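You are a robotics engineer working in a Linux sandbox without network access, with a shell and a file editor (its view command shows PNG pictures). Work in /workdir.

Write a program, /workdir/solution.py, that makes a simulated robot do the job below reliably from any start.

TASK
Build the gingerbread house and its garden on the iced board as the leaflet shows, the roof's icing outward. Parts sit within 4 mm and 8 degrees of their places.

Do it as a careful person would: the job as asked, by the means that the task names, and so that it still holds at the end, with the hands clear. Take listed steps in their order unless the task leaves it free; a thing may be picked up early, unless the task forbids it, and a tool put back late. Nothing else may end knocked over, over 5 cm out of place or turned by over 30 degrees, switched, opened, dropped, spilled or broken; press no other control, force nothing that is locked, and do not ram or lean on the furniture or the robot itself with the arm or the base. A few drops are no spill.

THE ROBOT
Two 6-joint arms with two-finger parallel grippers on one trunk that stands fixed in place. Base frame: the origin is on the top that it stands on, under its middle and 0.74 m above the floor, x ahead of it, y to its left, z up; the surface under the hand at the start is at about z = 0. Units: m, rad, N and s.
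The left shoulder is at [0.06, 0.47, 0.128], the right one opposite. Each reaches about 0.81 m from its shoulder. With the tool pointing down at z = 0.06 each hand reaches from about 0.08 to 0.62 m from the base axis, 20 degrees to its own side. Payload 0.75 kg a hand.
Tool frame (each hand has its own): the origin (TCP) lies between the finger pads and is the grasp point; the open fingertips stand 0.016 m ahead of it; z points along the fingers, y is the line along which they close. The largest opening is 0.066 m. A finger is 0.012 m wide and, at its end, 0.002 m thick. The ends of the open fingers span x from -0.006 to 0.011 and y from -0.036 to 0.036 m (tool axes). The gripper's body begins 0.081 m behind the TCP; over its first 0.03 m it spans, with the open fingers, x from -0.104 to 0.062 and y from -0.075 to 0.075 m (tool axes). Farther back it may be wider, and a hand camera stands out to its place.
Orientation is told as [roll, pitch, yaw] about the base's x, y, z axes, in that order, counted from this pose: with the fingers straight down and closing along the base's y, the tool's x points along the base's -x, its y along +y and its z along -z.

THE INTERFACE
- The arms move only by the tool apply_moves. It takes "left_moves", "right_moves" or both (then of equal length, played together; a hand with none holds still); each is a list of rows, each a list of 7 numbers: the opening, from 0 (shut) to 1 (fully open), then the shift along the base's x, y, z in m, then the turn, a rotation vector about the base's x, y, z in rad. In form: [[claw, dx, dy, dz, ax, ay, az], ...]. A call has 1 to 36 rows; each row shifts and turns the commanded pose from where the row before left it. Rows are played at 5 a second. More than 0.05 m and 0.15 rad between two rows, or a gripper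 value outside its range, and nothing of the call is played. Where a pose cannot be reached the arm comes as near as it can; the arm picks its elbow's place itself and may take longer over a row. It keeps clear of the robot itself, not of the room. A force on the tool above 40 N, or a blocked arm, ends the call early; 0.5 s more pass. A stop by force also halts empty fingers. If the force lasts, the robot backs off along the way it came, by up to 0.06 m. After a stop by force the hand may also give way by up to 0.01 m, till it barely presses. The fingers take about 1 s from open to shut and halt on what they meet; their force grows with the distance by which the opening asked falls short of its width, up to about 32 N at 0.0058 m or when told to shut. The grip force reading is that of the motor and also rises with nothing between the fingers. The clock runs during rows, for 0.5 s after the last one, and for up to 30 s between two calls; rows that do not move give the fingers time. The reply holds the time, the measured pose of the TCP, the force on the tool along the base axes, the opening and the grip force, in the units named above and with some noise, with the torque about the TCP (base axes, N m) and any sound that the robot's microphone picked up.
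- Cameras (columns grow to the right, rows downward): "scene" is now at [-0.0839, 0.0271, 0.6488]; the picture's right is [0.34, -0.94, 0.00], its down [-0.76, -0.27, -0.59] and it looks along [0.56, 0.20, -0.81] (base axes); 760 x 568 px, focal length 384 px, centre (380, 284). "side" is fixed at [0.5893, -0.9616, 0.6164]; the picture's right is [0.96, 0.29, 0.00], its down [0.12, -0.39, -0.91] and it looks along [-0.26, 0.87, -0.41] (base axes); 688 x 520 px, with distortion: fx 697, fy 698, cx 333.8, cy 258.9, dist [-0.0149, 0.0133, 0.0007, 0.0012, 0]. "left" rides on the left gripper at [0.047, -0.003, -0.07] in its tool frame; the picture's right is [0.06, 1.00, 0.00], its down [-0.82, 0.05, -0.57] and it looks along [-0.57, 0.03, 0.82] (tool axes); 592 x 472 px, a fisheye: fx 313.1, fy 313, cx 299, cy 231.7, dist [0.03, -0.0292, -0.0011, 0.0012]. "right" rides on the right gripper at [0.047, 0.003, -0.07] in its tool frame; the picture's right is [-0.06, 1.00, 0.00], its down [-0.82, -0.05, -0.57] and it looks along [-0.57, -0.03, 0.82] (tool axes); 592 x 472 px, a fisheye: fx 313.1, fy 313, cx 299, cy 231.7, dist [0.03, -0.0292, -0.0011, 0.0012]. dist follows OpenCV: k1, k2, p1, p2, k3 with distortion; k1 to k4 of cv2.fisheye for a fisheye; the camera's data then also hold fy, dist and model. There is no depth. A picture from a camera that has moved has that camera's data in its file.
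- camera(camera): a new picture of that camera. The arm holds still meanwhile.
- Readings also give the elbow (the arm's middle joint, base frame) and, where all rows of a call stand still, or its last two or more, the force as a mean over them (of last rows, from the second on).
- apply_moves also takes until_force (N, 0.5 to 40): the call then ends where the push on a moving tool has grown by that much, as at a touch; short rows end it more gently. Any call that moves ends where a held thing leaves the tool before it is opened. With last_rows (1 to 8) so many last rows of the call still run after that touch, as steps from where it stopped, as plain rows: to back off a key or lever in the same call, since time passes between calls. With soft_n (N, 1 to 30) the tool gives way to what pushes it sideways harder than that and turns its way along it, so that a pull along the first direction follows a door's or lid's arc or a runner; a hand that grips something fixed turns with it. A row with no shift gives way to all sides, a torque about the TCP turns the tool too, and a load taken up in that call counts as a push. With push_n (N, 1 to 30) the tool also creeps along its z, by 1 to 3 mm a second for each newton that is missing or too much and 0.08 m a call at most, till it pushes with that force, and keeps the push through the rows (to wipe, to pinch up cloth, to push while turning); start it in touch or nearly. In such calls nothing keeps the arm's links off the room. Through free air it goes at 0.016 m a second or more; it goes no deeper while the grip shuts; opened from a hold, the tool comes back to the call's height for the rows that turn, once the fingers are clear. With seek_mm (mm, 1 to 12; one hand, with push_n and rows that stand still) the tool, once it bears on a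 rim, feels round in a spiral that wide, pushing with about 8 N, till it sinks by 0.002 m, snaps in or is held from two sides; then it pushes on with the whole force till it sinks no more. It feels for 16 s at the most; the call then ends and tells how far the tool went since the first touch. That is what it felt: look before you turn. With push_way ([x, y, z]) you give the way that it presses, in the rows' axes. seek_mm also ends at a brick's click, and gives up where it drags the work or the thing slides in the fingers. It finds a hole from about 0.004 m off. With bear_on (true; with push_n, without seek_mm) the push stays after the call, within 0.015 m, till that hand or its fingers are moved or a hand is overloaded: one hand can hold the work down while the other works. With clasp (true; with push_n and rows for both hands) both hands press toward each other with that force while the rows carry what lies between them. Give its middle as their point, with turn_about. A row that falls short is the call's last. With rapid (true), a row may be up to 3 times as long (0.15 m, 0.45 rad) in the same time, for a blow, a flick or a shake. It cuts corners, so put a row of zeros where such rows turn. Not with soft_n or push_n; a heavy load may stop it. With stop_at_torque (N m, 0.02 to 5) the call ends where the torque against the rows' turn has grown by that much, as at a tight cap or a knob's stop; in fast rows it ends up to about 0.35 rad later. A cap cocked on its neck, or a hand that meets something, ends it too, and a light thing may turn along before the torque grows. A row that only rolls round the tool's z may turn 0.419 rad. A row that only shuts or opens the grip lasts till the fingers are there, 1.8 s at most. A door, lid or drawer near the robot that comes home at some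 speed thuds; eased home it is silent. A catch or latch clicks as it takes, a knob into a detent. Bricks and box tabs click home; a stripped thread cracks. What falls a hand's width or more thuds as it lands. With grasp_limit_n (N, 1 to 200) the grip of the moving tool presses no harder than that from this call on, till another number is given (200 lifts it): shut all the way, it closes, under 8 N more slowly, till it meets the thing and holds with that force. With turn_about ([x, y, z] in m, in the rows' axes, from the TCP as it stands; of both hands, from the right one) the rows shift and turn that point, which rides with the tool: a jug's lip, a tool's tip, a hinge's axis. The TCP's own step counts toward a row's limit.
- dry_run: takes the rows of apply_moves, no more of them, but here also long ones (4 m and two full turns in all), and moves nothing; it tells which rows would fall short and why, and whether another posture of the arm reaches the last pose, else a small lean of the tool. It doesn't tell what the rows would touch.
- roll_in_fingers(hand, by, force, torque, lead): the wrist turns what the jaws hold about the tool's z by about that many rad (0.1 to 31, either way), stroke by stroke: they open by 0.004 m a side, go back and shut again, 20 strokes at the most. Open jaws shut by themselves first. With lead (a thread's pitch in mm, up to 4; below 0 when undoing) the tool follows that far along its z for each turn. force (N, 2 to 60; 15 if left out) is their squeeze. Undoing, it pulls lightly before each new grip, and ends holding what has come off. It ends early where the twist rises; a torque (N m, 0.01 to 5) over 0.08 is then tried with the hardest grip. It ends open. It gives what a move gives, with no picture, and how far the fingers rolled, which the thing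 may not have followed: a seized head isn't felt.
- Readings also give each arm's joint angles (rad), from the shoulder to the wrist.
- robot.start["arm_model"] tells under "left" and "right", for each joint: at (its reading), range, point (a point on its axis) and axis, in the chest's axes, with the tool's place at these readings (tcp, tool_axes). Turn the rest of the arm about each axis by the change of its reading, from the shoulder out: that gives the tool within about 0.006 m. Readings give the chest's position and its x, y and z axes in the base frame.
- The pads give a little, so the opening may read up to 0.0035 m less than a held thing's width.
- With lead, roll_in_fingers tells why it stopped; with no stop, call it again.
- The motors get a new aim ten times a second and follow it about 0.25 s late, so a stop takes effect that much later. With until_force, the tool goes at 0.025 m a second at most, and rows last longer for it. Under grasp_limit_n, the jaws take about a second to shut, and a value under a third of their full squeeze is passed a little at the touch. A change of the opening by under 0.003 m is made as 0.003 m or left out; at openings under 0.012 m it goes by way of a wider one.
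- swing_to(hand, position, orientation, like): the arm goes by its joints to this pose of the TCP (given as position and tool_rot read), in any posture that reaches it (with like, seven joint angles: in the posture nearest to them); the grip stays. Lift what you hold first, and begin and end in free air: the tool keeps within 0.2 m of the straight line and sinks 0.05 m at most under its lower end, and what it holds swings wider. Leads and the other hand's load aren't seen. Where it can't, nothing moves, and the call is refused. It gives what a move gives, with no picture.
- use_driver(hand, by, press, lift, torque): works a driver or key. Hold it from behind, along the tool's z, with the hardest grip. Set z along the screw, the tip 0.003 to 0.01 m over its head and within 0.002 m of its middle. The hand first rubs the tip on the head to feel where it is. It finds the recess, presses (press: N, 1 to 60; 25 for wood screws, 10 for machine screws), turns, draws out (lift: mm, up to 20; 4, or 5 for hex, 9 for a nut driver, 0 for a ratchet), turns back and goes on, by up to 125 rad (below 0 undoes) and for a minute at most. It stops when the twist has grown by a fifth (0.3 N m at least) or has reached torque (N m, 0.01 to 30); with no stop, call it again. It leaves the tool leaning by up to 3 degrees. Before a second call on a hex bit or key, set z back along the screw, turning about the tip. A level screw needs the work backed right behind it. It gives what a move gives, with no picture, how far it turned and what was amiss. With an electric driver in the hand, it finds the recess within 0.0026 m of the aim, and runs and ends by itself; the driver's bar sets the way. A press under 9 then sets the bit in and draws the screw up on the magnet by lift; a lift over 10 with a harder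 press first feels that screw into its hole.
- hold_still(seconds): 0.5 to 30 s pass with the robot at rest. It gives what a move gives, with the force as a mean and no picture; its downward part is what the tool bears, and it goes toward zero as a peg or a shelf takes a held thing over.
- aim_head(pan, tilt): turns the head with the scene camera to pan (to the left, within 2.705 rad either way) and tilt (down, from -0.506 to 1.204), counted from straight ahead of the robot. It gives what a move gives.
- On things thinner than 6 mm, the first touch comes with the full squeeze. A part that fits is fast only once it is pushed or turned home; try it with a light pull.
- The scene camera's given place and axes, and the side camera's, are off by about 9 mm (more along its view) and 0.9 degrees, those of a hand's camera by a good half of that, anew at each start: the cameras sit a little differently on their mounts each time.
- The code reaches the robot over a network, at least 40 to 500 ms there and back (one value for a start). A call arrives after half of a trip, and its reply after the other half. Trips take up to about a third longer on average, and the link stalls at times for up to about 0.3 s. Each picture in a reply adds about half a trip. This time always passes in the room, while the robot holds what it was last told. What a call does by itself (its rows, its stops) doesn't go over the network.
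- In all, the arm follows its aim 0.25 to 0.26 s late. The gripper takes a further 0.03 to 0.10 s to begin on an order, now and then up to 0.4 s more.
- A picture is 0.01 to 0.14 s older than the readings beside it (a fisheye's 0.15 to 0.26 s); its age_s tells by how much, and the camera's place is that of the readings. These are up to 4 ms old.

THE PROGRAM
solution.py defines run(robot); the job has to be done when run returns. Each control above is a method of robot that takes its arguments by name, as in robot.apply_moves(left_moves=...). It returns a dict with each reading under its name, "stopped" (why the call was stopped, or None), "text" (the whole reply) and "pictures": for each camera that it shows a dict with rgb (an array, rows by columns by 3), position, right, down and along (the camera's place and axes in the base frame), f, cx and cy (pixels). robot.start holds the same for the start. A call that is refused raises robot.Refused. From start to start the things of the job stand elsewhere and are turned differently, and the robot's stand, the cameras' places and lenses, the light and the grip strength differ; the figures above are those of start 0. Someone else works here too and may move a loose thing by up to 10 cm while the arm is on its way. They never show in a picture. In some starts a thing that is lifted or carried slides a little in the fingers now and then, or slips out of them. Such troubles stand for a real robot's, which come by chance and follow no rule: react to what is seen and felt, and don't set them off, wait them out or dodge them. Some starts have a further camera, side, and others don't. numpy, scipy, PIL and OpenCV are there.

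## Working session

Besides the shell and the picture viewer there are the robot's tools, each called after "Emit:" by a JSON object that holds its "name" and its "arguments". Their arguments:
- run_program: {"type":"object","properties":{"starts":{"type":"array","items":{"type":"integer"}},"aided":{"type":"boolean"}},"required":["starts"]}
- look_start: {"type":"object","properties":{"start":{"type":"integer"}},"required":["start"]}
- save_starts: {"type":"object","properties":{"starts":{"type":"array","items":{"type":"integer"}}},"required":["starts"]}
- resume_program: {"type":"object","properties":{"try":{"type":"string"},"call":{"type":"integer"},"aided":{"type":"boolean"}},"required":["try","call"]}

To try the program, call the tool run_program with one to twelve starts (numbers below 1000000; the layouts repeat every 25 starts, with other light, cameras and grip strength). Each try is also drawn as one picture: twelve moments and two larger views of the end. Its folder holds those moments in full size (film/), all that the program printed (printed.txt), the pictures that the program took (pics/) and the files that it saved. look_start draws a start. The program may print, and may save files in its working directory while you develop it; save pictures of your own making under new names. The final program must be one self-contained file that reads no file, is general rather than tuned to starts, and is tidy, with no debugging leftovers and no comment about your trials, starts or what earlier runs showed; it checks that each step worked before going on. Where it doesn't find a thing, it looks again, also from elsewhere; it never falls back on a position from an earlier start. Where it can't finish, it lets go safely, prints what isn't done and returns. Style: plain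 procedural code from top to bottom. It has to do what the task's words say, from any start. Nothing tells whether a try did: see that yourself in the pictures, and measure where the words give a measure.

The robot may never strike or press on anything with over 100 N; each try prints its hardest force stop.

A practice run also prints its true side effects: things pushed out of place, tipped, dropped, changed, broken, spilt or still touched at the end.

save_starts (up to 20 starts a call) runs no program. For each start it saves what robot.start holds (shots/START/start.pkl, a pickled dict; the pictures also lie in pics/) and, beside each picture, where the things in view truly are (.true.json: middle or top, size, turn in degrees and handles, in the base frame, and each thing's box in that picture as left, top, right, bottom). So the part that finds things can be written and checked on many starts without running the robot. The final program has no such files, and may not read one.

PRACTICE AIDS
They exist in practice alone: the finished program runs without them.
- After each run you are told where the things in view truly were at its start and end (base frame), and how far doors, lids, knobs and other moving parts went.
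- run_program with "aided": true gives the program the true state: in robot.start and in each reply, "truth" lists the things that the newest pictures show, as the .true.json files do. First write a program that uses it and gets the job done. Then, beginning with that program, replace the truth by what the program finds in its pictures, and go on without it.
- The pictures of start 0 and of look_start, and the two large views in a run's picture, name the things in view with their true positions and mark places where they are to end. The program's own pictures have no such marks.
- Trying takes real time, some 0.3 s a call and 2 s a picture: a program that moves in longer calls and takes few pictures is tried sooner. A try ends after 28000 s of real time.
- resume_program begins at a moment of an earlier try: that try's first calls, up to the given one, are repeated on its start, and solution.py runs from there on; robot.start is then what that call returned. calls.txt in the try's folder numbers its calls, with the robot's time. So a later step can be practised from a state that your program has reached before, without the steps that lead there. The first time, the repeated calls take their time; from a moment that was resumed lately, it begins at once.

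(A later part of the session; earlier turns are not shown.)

View /workdir/v/a.png

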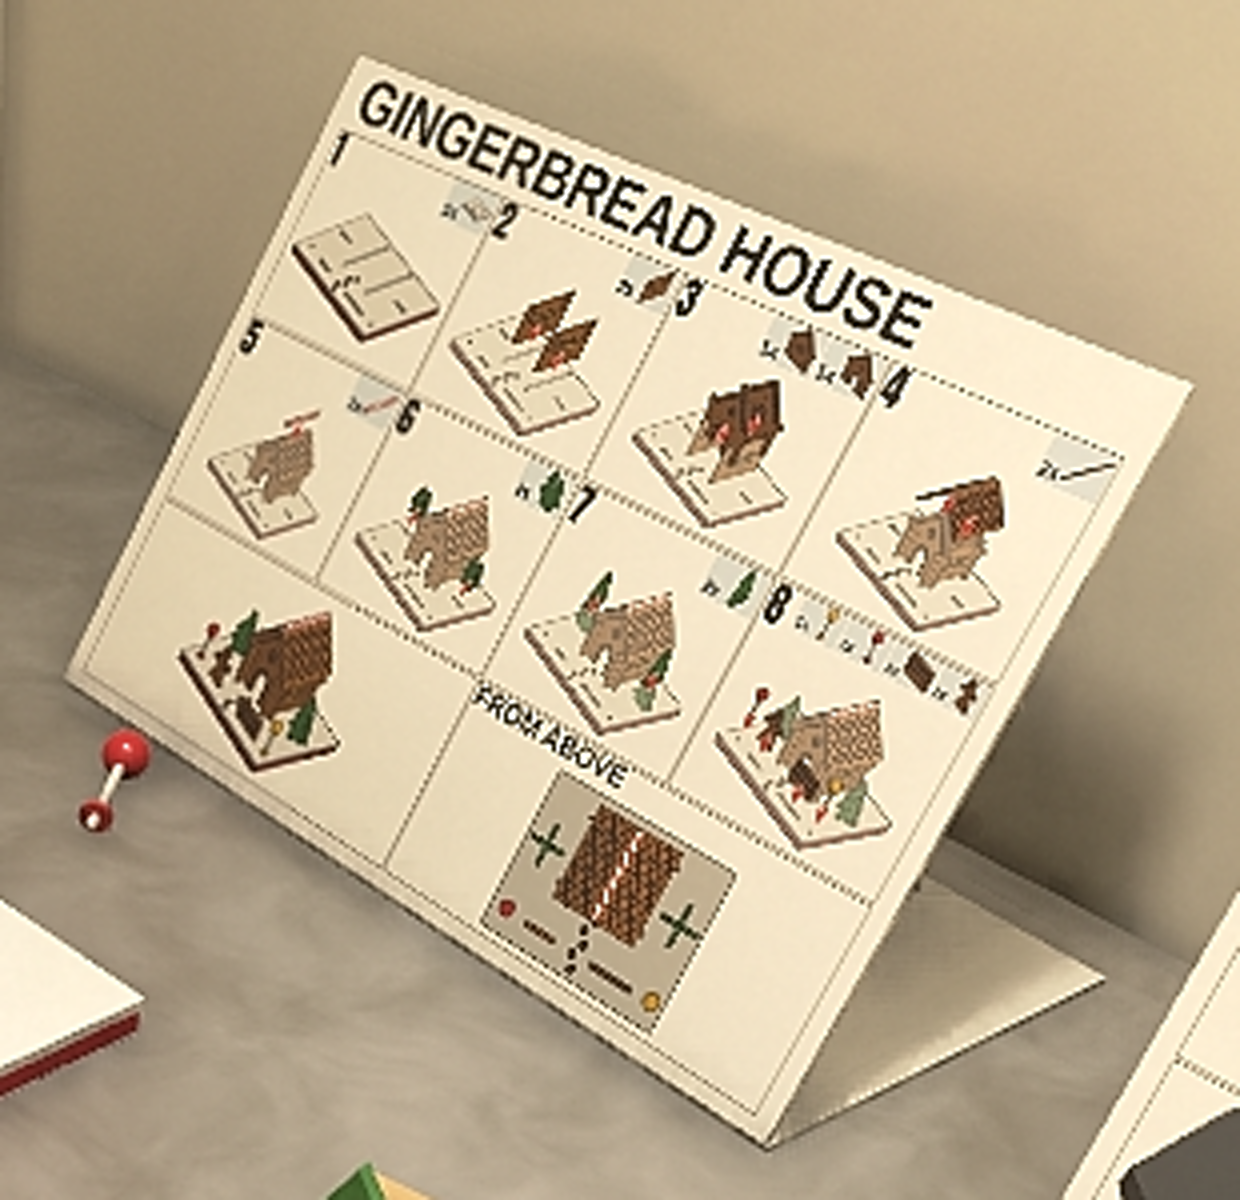

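Emit:
{"name": "look_start", "arguments": {"start": 4}}

```text
time: 0.0
left_position: [0.3274, 0.2595, 0.2602]
left_tool_rot: [0.007, 0.01, -0.002]
left_ft_force: [0.5, 1.1, -0.7]
left_wrist_torque: [0.03, -0.01, -0.01]
left_finger_gap: 0.066
left_grip_force: 0.1
left_joint angles: [0.667, -0.049, 0.0, 1.522, 0.002, 1.682, 0.663]
left_elbow: [0.0949, 0.442, 0.4309]
right_position: [0.3507, -0.0377, 0.2117]
right_tool_rot: [-0.014, 0.007, 0.004]
right_ft_force: [-0.8, -0.6, -0.4]
right_wrist_torque: [0.06, 0.01, 0.01]
right_finger_gap: 0.066
right_grip_force: 0.2
right_joint angles: [0.979, 0.696, 0.0, 0.564, -0.002, 1.895, 0.974]
right_elbow: [0.193, -0.272, 0.3201]
chest position: [-0.0, 0.0001, 0.128]
chest axes: [[1.0, 0.0004, 0.0], [-0.0004, 1.0, 0.0], [0.0, 0.0, 1.0]]
pictures: runs/003_start4/pics/000_scene.png, runs/003_start4/pics/000_right.png, runs/003_start4/pics/000_left.png, runs/003_start4/pics/000_side.png
```

View /workdir/runs/003_start4/pics/000_scene.png

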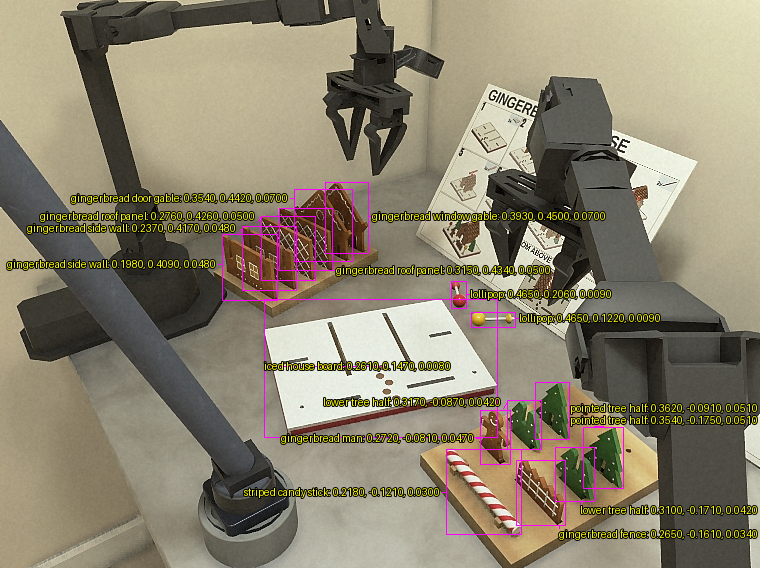

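```bash
cd /workdir; cat > solution.py <<'EOF'
import numpy as np, pickle, time, os
from scipy.spatial.transform import Rotation as Ro
R0=np.diag([-1.,1,-1])
def run(robot):
    st=dict(robot.start); log=[]
    print(os.getcwd(), os.cpu_count())
    cmd={h:[np.array(st[h+'_position']),Ro.from_euler('xyz',st[h+'_tool_rot']).as_matrix()@R0] for h in('left','right')}
    def go(h,p,rpy,op=1.0):
        R=Ro.from_euler('xyz',rpy,degrees=True).as_matrix()@R0
        d=np.array(p)-cmd[h][0]; w=Ro.from_matrix(R@cmd[h][1].T).as_rotvec()
        n=int(max(1,np.ceil(np.linalg.norm(d)/0.03),np.ceil(np.linalg.norm(w)/0.12)))
        t=time.time()
        r=robot.apply_moves(**{h+'_moves':[[op,*(d/n),*(w/n)]]*n})
        cmd[h]=[np.array(p),R]
        print(h,p,rpy,'->',r[h+'_position'],np.degrees(r[h+'_tool_rot']).round(1),r[h+'_ft_force'],r['time'],r['stopped'],list(r['pictures']),round(time.time()-t,2))
        return r
    def pic(h):
        t=time.time()
        r=robot.camera(camera=h); log.append(r); print('pic',list(r),round(time.time()-t,2)); return r
    r=go('left',[0.35,0.295,0.25],[0,0,0]); print(r['text'])
    r=go('left',[0.35,0.295,0.25],[0,0,0])
    r=go('left',[0.35,0.295,0.25],[0,0,0])
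    r=go('right',[0.3,-0.3,0.25],[0,0,0])
    print(pic('left')['text'])
    for p,rpy in (([0.45,0.3,0.22],[0,-20,0]),([0.50,0.38,0.24],[0,-20,0]),([0.50,0.28,0.24],[0,-20,0]),([0.50,0.18,0.24],[0,-20,0]),([0.48,0.18,0.16],[0,-20,0]),([0.48,0.28,0.16],[0,-20,0])):
        go('left',p,rpy); pic('left')
    print(robot.dry_run(left_moves=[[1,0,-0.8,0,0,0,0]]))
    pickle.dump(log,open('log.pkl','wb'))
EOF
```

```text
(no output)
```

Emit:
{"name": "run_program", "arguments": {"starts": [0], "aided": true}}

```text
start 0: the program ran to its end; ended at 18 s after 18 calls; force stops 0; side effects: none; picture: runs/004_start0/film.png
truly, at the start (base frame, m): iced house board middle [0.227, 0.148, 0.008], turned 93.0 degrees; gingerbread side wall middle [0.245, 0.432, 0.048], turned -83.0 degrees; gingerbread roof panel middle [0.325, 0.442, 0.05], turned -83.0 degrees; gingerbread door gable middle [0.404, 0.452, 0.07], turned -83.0 degrees; lower tree half middle [0.341, -0.083, 0.042], turned -91.0 degrees; pointed tree half middle [0.386, -0.083, 0.051], turned -91.0 degrees; gingerbread side wall middle [0.285, 0.437, 0.048], turned -83.0 degrees; gingerbread roof panel middle [0.364, 0.447, 0.05], turned -83.0 degrees; gingerbread window gable middle [0.444, 0.458, 0.07], turned -83.0 degrees; lower tree half middle [0.34, -0.167, 0.042], turned -91.0 degrees; pointed tree half middle [0.385, -0.167, 0.051], turned -91.0 degrees; gingerbread man middle [0.296, -0.08, 0.047], turned -91.0 degrees; gingerbread fence middle [0.295, -0.16, 0.034], turned -91.0 degrees; lollipop middle [0.382, 0.071, 0.009], turned 118.0 degrees; lollipop middle [0.494, -0.142, 0.009], turned 35.0 degrees; striped candy stick middle [0.246, -0.124, 0.03], turned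 -91.0 degrees
truly, at the end (base frame, m): iced house board middle [0.227, 0.148, 0.008], turned 93.0 degrees; gingerbread side wall middle [0.245, 0.432, 0.048], turned -83.0 degrees; gingerbread roof panel middle [0.325, 0.442, 0.05], turned -83.0 degrees; gingerbread door gable middle [0.404, 0.452, 0.07], turned -83.0 degrees; lower tree half middle [0.341, -0.083, 0.042], turned -91.0 degrees; pointed tree half middle [0.386, -0.083, 0.051], turned -91.0 degrees; gingerbread side wall middle [0.285, 0.437, 0.048], turned -83.0 degrees; gingerbread roof panel middle [0.364, 0.447, 0.05], turned -83.0 degrees; gingerbread window gable middle [0.444, 0.458, 0.07], turned -83.0 degrees; lower tree half middle [0.34, -0.167, 0.042], turned -91.0 degrees; pointed tree half middle [0.385, -0.167, 0.051], turned -91.0 degrees; gingerbread man middle [0.296, -0.08, 0.047], turned -91.0 degrees; gingerbread fence middle [0.295, -0.16, 0.034], turned -91.0 degrees; lollipop middle [0.382, 0.071, 0.009], turned 118.0 degrees; lollipop middle [0.494, -0.142, 0.009], turned 35.0 degrees; striped candy stick middle [0.246, -0.124, 0.03], turned -91.0 degrees
.549 m and 0.0 rad; no clear posture reaches the last pose from here)', 'truth': [{'name': 'iced house board', 'centre': [0.227, 0.148, 0.008], 'size': [0.28, 0.21, 0.016], 'yaw': 93.0, 'tilt': 0, 'foot_top_z': [0.0, 0.016]}, {'name': 'gingerbread side wall', 'centre': [0.245, 0.432, 0.048], 'size': [0.124, 0.006, 0.08], 'yaw': -83.0, 'tilt': 0, 'foot_top_z': [0.008, 0.088]}, {'name': 'gingerbread roof panel', 'centre': [0.325, 0.442, 0.05], 'size': [0.124, 0.006, 0.084], 'yaw': -83.0, 'tilt': 0, 'foot_top_z': [0.008, 0.092]}, {'name': 'gingerbread door gable', 'centre': [0.404, 0.452, 0.07], 'size': [0.142, 0.006, 0.123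], 'yaw': -83.0, 'tilt': 0, 'foot_top_z': [0.008, 0.131]}, {'name': 'lower tree half', 'centre': [0.341, -0.083, 0.042], 'size': [0.056, 0.006, 0.058], 'yaw': -91.0, 'tilt': 0, 'foot_top_z': [0.013, 0.071]}, {'name': 'pointed tree half', 'centre': [0.386, -0.083, 0.051], 'size': [0.056, 0.006, 0.076], 'yaw': -91.0, 'tilt': 0, 'foot_top_z': [0.013, 0.089]}, {'name': 'gingerbread side wall', 'centre': [0.285, 0.437, 0.048], 'size': [0.124, 0.006, 0.08], 'yaw': -83.0, 'tilt': 0, 'foot_top_z': [0.008, 0.088]}, {'name': 'gingerbread roof panel', 'centre': [0.364, 0.447, 0.05], 'size': [0.124, 0.006, 0.084], 'yaw': -83.0, 'tilt': 0, 'foot_top_z': [0.008, 0.092]}, {'name': 'gingerbread window gable', 'centre': [0.444, 0.458, 0.07], 'size': [0.142, 0.006, 0.123], 'yaw': -83.0, 'tilt': 0, 'foot_top_z': [0.008, 0.131]}, {'name': 'lower tree half', 'centre': [0.34, -0.167, 0.042], 'size': [0.056, 0.006, 0.058], 'yaw': -91.0, 'tilt': 0, 'foot_top_z': [0.013, 0.071]}, {'name': 'pointed tree half', 'centre': [0.385, -0.167, 0.051], 'size': [0.056, 0.006, 0.076], 'yaw': -91.0, 'tilt': 0, 'foot_top_z': [0.013, 0.089]}, {'name': 'gingerbread man', 'centre': [0.296, -0.08, 0.047], 'size': [0.049, 0.006, 0.07], 'yaw': -91.0, 'tilt': 0, 'foot_top_z': [0.013, 0.082]}, {'name': 'gingerbread fence', 'centre': [0.295, -0.16, 0.034], 'size': [0.065, 0.006, 0.043], 'yaw': -91.0, 'tilt': 0, 'foot_top_z': [0.013, 0.056]}, {'name': 'lollipop', 'centre': [0.382, 0.071, 0.009], 'size': [0.022, 0.021, 0.068], 'yaw': 118.0, 'tilt': 87, 'foot_top_z': [-0.008, 0.026]}, {'name': 'lollipop', 'centre': [0.494, -0.142, 0.009], 'size': [0.022, 0.021, 0.068], 'yaw': 35.0, 'tilt': 87, 'foot_top_z': [-0.008, 0.026]}, {'name': 'striped candy stick', 'centre': [0.246, -0.124, 0.03], 'size': [0.12, 0.012, 0.012], 'yaw':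 -91.0, 'tilt': 0, 'foot_top_z': [0.024, 0.036]}], 'pictures': {}}
```

```bash
cd /workdir; ls runs/004_start0 runs/004_start0/*/; cut -c1-400 runs/004_start0/printed.txt; cat runs/004_start0/calls.txt | cut -c1-200
```

```text
runs/004_start0:
calls.txt
film
film.png
log.pkl
pics
printed.txt
solution.py

runs/004_start0/film/:
00_0s.png
01_0s.png
02_6s.png
03_6s.png
04_6s.png
05_12s.png
06_12s.png
07_17s.png
08_17s.png
09_17s.png
10_18s.png
11_18s.png

runs/004_start0/pics/:
000_left.json
000_left.png
000_right.json
000_right.png
000_scene.json
000_scene.png
000_side.json
000_side.png
006_left.json
006_left.png
008_left.json
008_left.png
010_left.json
010_left.png
013_left.json
013_left.png
015_left.json
015_left.png
017_left.json
017_left.png
020_left.json
020_left.png
/workdir/runs/004_start0 2
left [0.35, 0.295, 0.25] [0, 0, 0] -> [0.3533, 0.2949, 0.2451] [ 0.5  1.  -0.2] [0.8, -0.2, -5.6] 1.1 None [] 0.68
time: 1.1
left_position: [0.3533, 0.2949, 0.2451]
left_tool_rot: [0.009, 0.018, -0.004]
left_ft_force: [0.8, -0.2, -5.6]
left_wrist_torque: [-0.06, -0.25, 0.01]
left_finger_gap: 0.066
left_grip_force: 0.0
left_joint angles: [0.538, -0.045, 0.0, 1.567, 0.002, 1.639, 0.534]
left_elbow: [0.0988, 0.4473, 0.4299]
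right_position: [0.2867, -0.0348, 0.2581]
right_tool_rot: [-0.016, 0.009, 0.004]
right_ft_force: [-0.6, -2.2, -2.0]
right_wrist_torque: [0.07, -0.1, 0.0]
right_finger_gap: 0.066
right_grip_force: 0.1
right_joint angles: [1.089, 0.593, 0.0, 0.585, 0.002, 1.981, 1.086]
right_elbow: [0.1611, -0.2767, 0.3429]
left joints allow a turn about the tool's z of: [3.491, -2.443]
chest position: [0.0001, 0.0, 0.1279]
chest axes: [[1.0, 0.0, 0.0], [0.0, 1.0, 0.0], [0.0, 0.0, 1.0]]
head pan, tilt: [0.342, 0.941]
left [0.35, 0.295, 0.25] [0, 0, 0] -> [0.3532, 0.295, 0.2456] [ 0.4  1.  -0.2] [2.2, 0.3, -5.3] 2.1 None [] 0.57
left [0.35, 0.295, 0.25] [0, 0, 0] -> [0.3533, 0.2949, 0.2458] [ 0.4  1.  -0.2] [0.4, -0.2, -4.4] 3.1 None [] 0.41
right [0.3, -0.3, 0.25] [0, 0, 0] -> [0.2993, -0.2991, 0.2548] [ 0.3  0.3 -0.2] [5.7, 4.8, 4.3] 5.7 None [] 1.45
pic ['stopped', 'text', 'taken', 'truth', 'pictures'] 1.06
taken
left [0.45, 0.3, 0.22] [0, -20, 0] -> [0.4468, 0.2968, 0.2236] [ -0.3 -20.   -0.1] [1.0, -0.1, 2.8] 7.6 None [] 0.8
pic ['stopped', 'text', 'taken', 'truth', 'pictures'] 0.9
left [0.5, 0.38, 0.24] [0, -20, 0] -> [0.4965, 0.3809, 0.238] [ -0.1 -19.7   0.1] [-9.0, 2.5, -6.0] 9.7 None [] 0.65
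pic ['stopped', 'text', 'taken', 'truth', 'pictures'] 0.87
left [0.5, 0.28, 0.24] [0, -20, 0] -> [0.4964, 0.2804, 0.2391] [ -0.2 -19.7  -0.2] [-9.5, 5.1, -6.0] 11.7 None [] 0.96
pic ['stopped', 'text', 'taken', 'truth', 'pictures'] 1.19
left [0.5, 0.18, 0.24] [0, -20, 0] -> [0.4994, 0.1803, 0.2374] [  0.1 -19.7  -0.3] [-10.7, 9.1, -6.5] 13.6 None [] 0.68
pic ['stopped', 'text', 'taken', 'truth', 'pictures'] 1.18
left [0.48, 0.18, 0.16] [0, -20, 0] -> [0.4813, 0.1815, 0.1477] [  0.9 -18.8  -0.2] [12.7, -9.1, 1.4] 15.4 None [] 0.88
pic ['stopped', 'text', 'taken', 'truth', 'pictures'] 1.01
left [0.48, 0.28, 0.16] [0, -20, 0] -> [0.4794, 0.2804, 0.1514] [  0.5 -19.    0. ] [10.6, -6.2, 0.1] 17.3 None [] 0.65
pic ['stopped', 'text', 'taken', 'truth', 'pictures'] 1.24
{'stopped': None, 'text': 'left hand would fall short: row 1 (row 1: the arm is stretched; short by 0.549 m and 0.0 rad; no clear posture reaches the last pose from here)', 'left hand would fall short': 'row 1 (row 1: the arm is stretched; short by 0.549 m and 0.0 rad; no clear posture reaches the last pose from here)', 'truth': [{'name': 'iced house board', 'centre': [0.227, 0.148, 0.008], 'size'
1 1.1 s apply_moves
2 2.1 s apply_moves
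3 3.1 s apply_moves
4 5.7 s apply_moves
5 5.9 s camera
6 7.6 s apply_moves
7 7.9 s camera
8 9.7 s apply_moves
9 10.0 s camera
10 11.7 s apply_moves
11 11.9 s camera
12 13.6 s apply_moves
13 13.9 s camera
14 15.4 s apply_moves
15 15.7 s camera
16 17.3 s apply_moves
17 17.6 s camera
18 18.0 s dry_run
```

```bash
cd /workdir; python3 -c "
import cv2,numpy as np
ims=[cv2.imread(f'runs/004_start0/pics/{n:03d}_left.png')[::-1,::-1] for n in (8,10,13,15,17,20)]
cv2.imwrite('v/a.png',np.vstack([np.hstack(ims[:3]),np.hstack(ims[3:])]))
"
```

```text
(no output)
```

View /workdir/v/a.png

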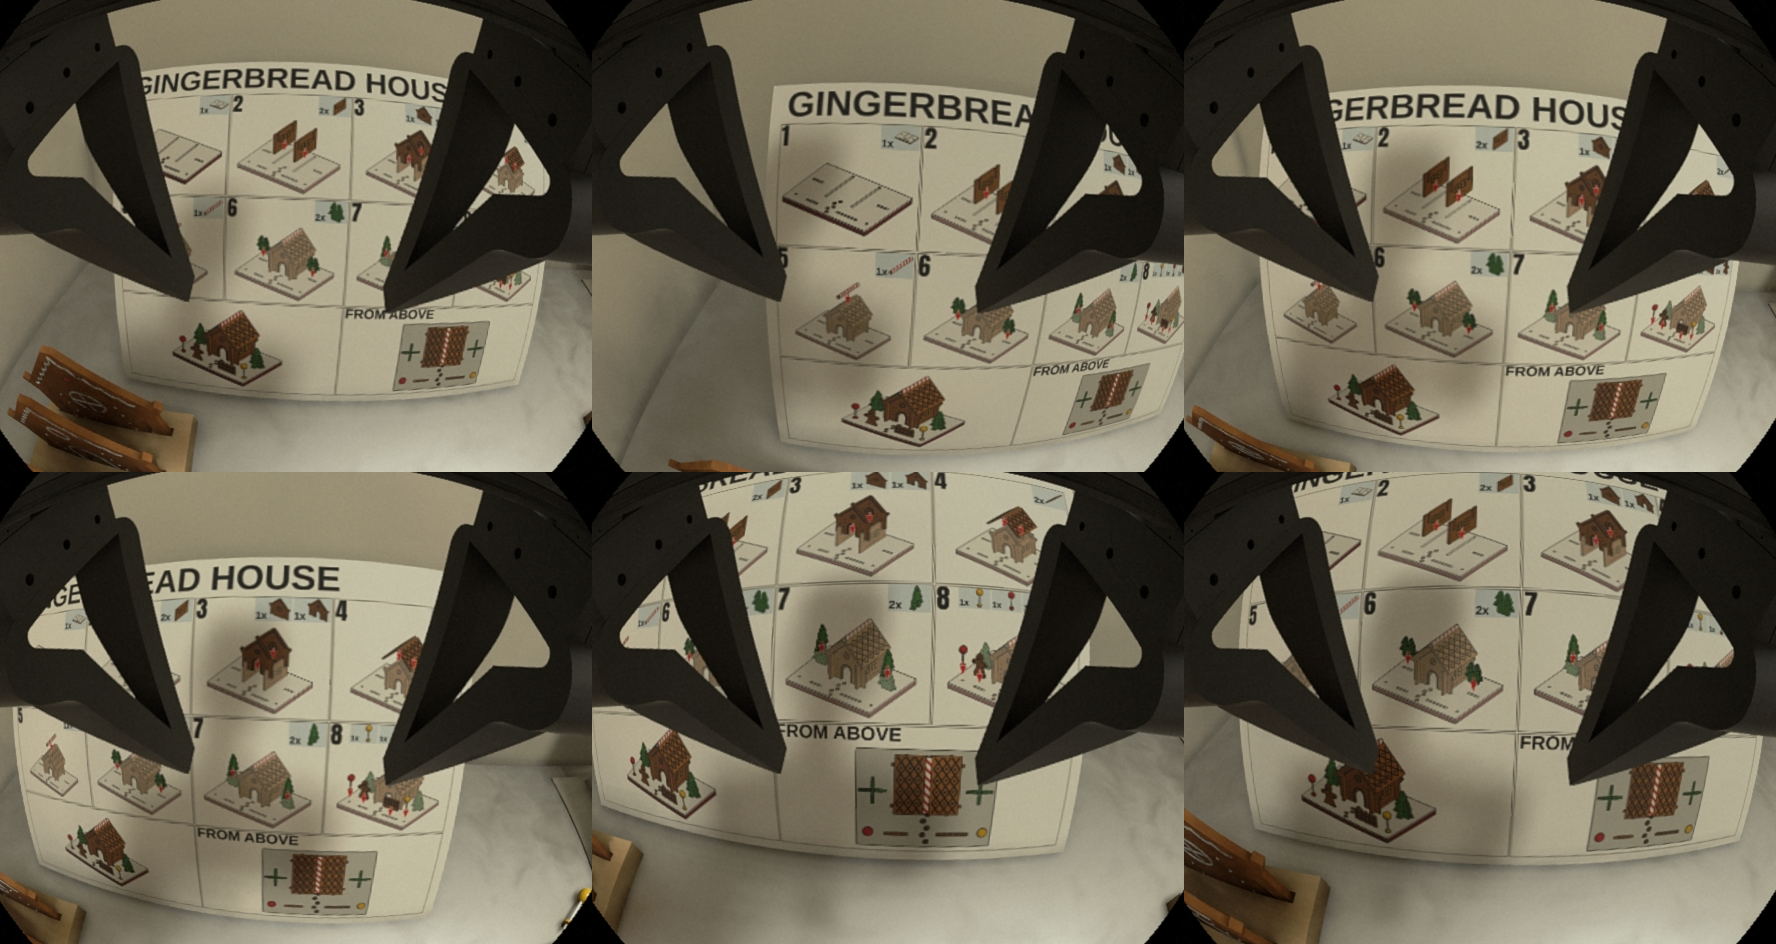

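```bash
cd /workdir; cat > explib.py <<'EOF'
import numpy as np, pickle, time, os
from scipy.spatial.transform import Rotation as Ro
R0=np.diag([-1.,1,-1])
class X:
    def __init__(s,robot):
        s.robot=robot; st=dict(robot.start); s.log=[]; s.last=st
        s.cmd={h:[np.array(st[h+'_position']),Ro.from_euler('xyz',st[h+'_tool_rot']).as_matrix()@R0] for h in('left','right')}
        s.op={'left':1.,'right':1.}
    def go(s,h,p,rpy,op=None,step=0.03,still=0,**kw):
        if op is not None: s.op[h]=op
        R=Ro.from_euler('xyz',rpy,degrees=True).as_matrix()@R0 if np.ndim(rpy)==1 else rpy
        d=np.array(p)-s.cmd[h][0]; w=Ro.from_matrix(R@s.cmd[h][1].T).as_rotvec()
        n=int(max(1,np.ceil(np.linalg.norm(d)/step),np.ceil(np.linalg.norm(w)/0.12)))
        r=s.robot.apply_moves(**{h+'_moves':[[s.op[h],*(d/n),*(w/n)]]*n+[[s.op[h],0,0,0,0,0,0]]*still},**kw)
        s.cmd[h]=[np.array(p,float),R]; s.last=r
        print(h,np.round(p,4),np.round(Ro.from_matrix(R@R0).as_euler('xyz',degrees=True),1),'->',r[h+'_position'],np.degrees(r[h+'_tool_rot']).round(1),r[h+'_ft_force'],r[h+'_finger_gap'],r['time'],r['stopped'])
        return r
    def pic(s,h):
        r=s.robot.camera(camera=h); r['last']={k:v for k,v in s.last.items() if k not in('pictures','truth')}; r['cam']=h; s.log.append(r); print('pic',len(s.log)-1,h); return r
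    def save(s): pickle.dump(s.log,open('log.pkl','wb'))
EOF
cat explib.py > solution.py; cat >> solution.py <<'EOF'
def run(robot):
    x=X(robot)
    x.go('right',[0.3,-0.3,0.25],[0,0,0])
    # leaflet
    for p in ([0.54,0.40,0.22],[0.54,0.30,0.22],[0.54,0.20,0.22],[0.54,0.12,0.22],[0.50,0.12,0.15],[0.50,0.2,0.15],[0.48,0.15,0.10],[0.48,0.30,0.10]):
        x.go('left',p,[0,-20,0],still=2); x.pic('left')
    x.go('left',[0.35,0.2,0.2],[0,0,0])
    # board
    for p,r in (([0.22,0.15,0.16],[0,30,0]),([0.22,0.15,0.10],[0,30,0]),([0.24,0.22,0.05],[0,30,0]),([0.24,0.08,0.05],[0,30,0]),([0.17,0.15,0.05],[0,30,0]),([0.28,0.15,0.05],[0,30,0]),([0.22,0.15,0.05],[0,0,90]),([0.22,0.10,0.05],[0,0,90])):
        x.go('left',p,r,still=2); x.pic('left')
    x.go('left',[0.25,0.25,0.2],[0,0,0])
    for p,r in (([0.2,0.43,0.16],[0,0,7]),([0.25,0.43,0.16],[0,0,7]),([0.33,0.44,0.18],[0,0,7]),([0.33,0.40,0.18],[0,0,97]),([0.42,0.42,0.18],[0,0,97])):
        x.go('left',p,r,still=2); x.pic('left')
    x.go('left',[0.25,0.35,0.25],[0,0,0])
    for p,r in (([0.2,-0.12,0.14],[0,0,0]),([0.25,-0.12,0.11],[0,0,0]),([0.33,-0.12,0.12],[0,0,0]),([0.33,-0.12,0.12],[0,30,0]),([0.33,-0.15,0.12],[0,0,90]),([0.47,-0.14,0.12],[0,0,90]),([0.49,-0.14,0.05],[0,0,90])):
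        x.go('right',p,r,still=2); x.pic('right')
    x.save()
EOF
cat > mont.py <<'EOF'
import sys,pickle,cv2,numpy as np
# mont.py run out cols scale flip idx...
log=pickle.load(open(sys.argv[1]+'/log.pkl','rb')); cols=int(sys.argv[2]); sc=float(sys.argv[3]); fl=int(sys.argv[4])
ims=[]
for i in map(int,sys.argv[5:]):
    im=np.array(list(log[i]['pictures'].values())[0]['rgb'])[:,:,::-1]
    if fl: im=im[::-1,::-1]
    im=cv2.resize(im,(int(592*sc),int(472*sc)),interpolation=cv2.INTER_CUBIC)
    im=(255*(im/255.)**0.75).astype(np.uint8)
    cv2.putText(im,str(i),(5,25),0,0.8,(0,255,255),2); ims.append(im)
while len(ims)%cols: ims.append(ims[0]*0)
cv2.imwrite('v/a.png',np.vstack([np.hstack(ims[i:i+cols]) for i in range(0,len(ims),cols)]))
EOF
```

```text
(no output)
```

Emit:
{"name": "run_program", "arguments": {"starts": [0]}}

```text
start 0: the program ran to its end; ended at 86 s after 60 calls; force stops 0; side effects: none; picture: runs/005_start0/film.png
truly, at the start (base frame, m): iced house board middle [0.227, 0.148, 0.008], turned 93.0 degrees; gingerbread side wall middle [0.245, 0.432, 0.048], turned -83.0 degrees; gingerbread roof panel middle [0.325, 0.442, 0.05], turned -83.0 degrees; gingerbread door gable middle [0.404, 0.452, 0.07], turned -83.0 degrees; lower tree half middle [0.341, -0.083, 0.042], turned -91.0 degrees; pointed tree half middle [0.386, -0.083, 0.051], turned -91.0 degrees; gingerbread side wall middle [0.285, 0.437, 0.048], turned -83.0 degrees; gingerbread roof panel middle [0.364, 0.447, 0.05], turned -83.0 degrees; gingerbread window gable middle [0.444, 0.458, 0.07], turned -83.0 degrees; lower tree half middle [0.34, -0.167, 0.042], turned -91.0 degrees; pointed tree half middle [0.385, -0.167, 0.051], turned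 -91.0 degrees; gingerbread man middle [0.296, -0.08, 0.047], turned -91.0 degrees; gingerbread fence middle [0.295, -0.16, 0.034], turned -91.0 degrees; lollipop middle [0.382, 0.071, 0.009], turned 118.0 degrees; lollipop middle [0.494, -0.142, 0.009], turned 35.0 degrees; striped candy stick middle [0.246, -0.124, 0.03], turned -91.0 degrees
truly, at the end (base frame, m): iced house board middle [0.227, 0.148, 0.008], turned 93.0 degrees; gingerbread side wall middle [0.245, 0.432, 0.048], turned -83.0 degrees; gingerbread roof panel middle [0.325, 0.442, 0.05], turned -83.0 degrees; gingerbread door gable middle [0.404, 0.452, 0.07], turned -83.0 degrees; lower tree half middle [0.341, -0.083, 0.042], turned -91.0 degrees; pointed tree half middle [0.386, -0.083, 0.051], turned -91.0 degrees; gingerbread side wall middle [0.285, 0.437, 0.048], turned -83.0 degrees; gingerbread roof panel middle [0.364, 0.447, 0.05], turned -83.0 degrees; gingerbread window gable middle [0.444, 0.458, 0.07], turned -83.0 degrees; lower tree half middle [0.34, -0.167, 0.042], turned -91.0 degrees; pointed tree half middle [0.385, -0.167, 0.051], turned -91.0 degrees; gingerbread man middle [0.296, -0.08, 0.047], turned -91.0 degrees; gingerbread fence middle [0.295, -0.16, 0.034], turned -91.0 degrees; lollipop middle [0.382, 0.071, 0.009], turned 118.0 degrees; lollipop middle [0.494, -0.142, 0.009], turned 35.0 degrees; striped candy stick middle [0.246, -0.124, 0.03], turned -91.0 degrees
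0.  0.] -> [0.2371, 0.2281, 0.0505] [ 0.6 30.4  0.8] [8.1, -6.6, -3.5] 0.066 30.8 None
pic 10 left
left [0.24 0.08 0.05] [ 0. 30.  0.] -> [0.2371, 0.0887, 0.0501] [ 0.3 29.5  0.4] [-6.8, 9.2, 0.6] 0.066 33.4 None
pic 11 left
left [0.17 0.15 0.05] [ 0. 30.  0.] -> [0.1684, 0.1561, 0.0445] [ 1.1 30.   1. ] [6.1, -8.5, -2.9] 0.066 35.8 None
pic 12 left
left [0.28 0.15 0.05] [ 0. 30.  0.] -> [0.2753, 0.158, 0.0486] [ 0.2 29.7  0.7] [-7.6, 6.3, 1.5] 0.066 38.2 None
pic 13 left
left [0.22 0.15 0.05] [ 0.  0. 90.] -> [0.2199, 0.1563, 0.0453] [ 0.  -2.  90.2] [4.8, -6.9, -4.4] 0.066 42.6 None
pic 14 left
left [0.22 0.1  0.05] [ 0.  0. 90.] -> [0.2181, 0.1113, 0.0474] [-0.3 -1.7 90.1] [-3.2, 8.5, -0.8] 0.066 44.6 None
pic 15 left
left [0.25 0.25 0.2 ] [0. 0. 0.] -> [0.2483, 0.2554, 0.1943] [0.6 0.  0.2] [-0.3, -1.2, -4.2] 0.066 48.5 None
left [0.2  0.43 0.16] [0. 0. 7.] -> [0.1976, 0.4332, 0.1603] [-0.5 -0.7  6.9] [5.5, -1.0, 2.8] 0.066 51.1 None
pic 16 left
left [0.25 0.43 0.16] [0. 0. 7.] -> [0.2448, 0.4363, 0.1581] [-0.2  0.   7.1] [-5.6, 0.4, -2.7] 0.066 53.2 None
pic 17 left
left [0.33 0.44 0.18] [0. 0. 7.] -> [0.3245, 0.4431, 0.1768] [-0.4 -0.1  6.9] [-6.3, 0.0, -3.4] 0.066 55.4 None
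pic 18 left
left [0.33 0.4  0.18] [ 0.  0. 97.] -> [0.3271, 0.4063, 0.1792] [ 0.2 -0.9 96.9] [-6.5, 1.5, -3.9] 0.066 59.8 None
pic 19 left
left [0.42 0.42 0.18] [ 0.  0. 97.] -> [0.4174, 0.424, 0.1799] [ 0.3 -0.9 96.9] [-9.1, 0.8, -4.6] 0.066 62.1 None
pic 20 left
left [0.25 0.35 0.25] [0. 0. 0.] -> [0.2507, 0.3516, 0.2519] [ 0.  -0.3  0.5] [5.6, -3.0, 2.8] 0.066 66.3 None
right [ 0.2  -0.12  0.14] [0. 0. 0.] -> [0.1999, -0.1246, 0.1444] [ 0.   0.1 -0.1] [-3.5, -8.0, -1.0] 0.066 69.1 None
pic 21 right
right [ 0.25 -0.12  0.11] [0. 0. 0.] -> [0.2482, -0.1267, 0.1116] [ 0.1  0.  -0.2] [-4.3, -7.0, -0.6] 0.066 71.1 None
pic 22 right
right [ 0.33 -0.12  0.12] [0. 0. 0.] -> [0.3271, -0.1266, 0.1244] [ 0.2  0.  -0.2] [-6.5, -7.6, -2.5] 0.066 73.4 None
pic 23 right
right [ 0.33 -0.12  0.12] [ 0. 30.  0.] -> [0.3275, -0.1244, 0.1234] [ 0.3 29.7 -0.4] [-9.1, -8.9, -2.0] 0.066 76.0 None
pic 24 right
right [ 0.33 -0.15  0.12] [ 0.  0. 90.] -> [0.3288, -0.152, 0.1185] [ 2.3  0.8 89.5] [8.9, 9.5, 0.2] 0.066 80.4 None
pic 25 right
right [ 0.47 -0.14  0.12] [ 0.  0. 90.] -> [0.4663, -0.1435, 0.1219] [ 1.8  0.  89.7] [-11.4, -11.0, -2.9] 0.066 83.1 None
pic 26 right
right [ 0.49 -0.14  0.05] [ 0.  0. 90.] -> [0.4857, -0.1401, 0.0539] [ 1.5 -0.2 89.8] [1.3, 0.4, 4.2] 0.066 85.2 None
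pic 27 right
```

```bash
cd /workdir; python3 mont.py runs/005_start0 3 1.1 1 0 1 2 3 5 6; cp v/a.png v/b.png; python3 mont.py runs/005_start0 3 1.1 1 8 9 10 12 13 14;  cp v/a.png v/c.png; python3 mont.py runs/005_start0 3 1.1 1 16 17 18 19 20 22 23 25 27
```

```text
(no output)
```

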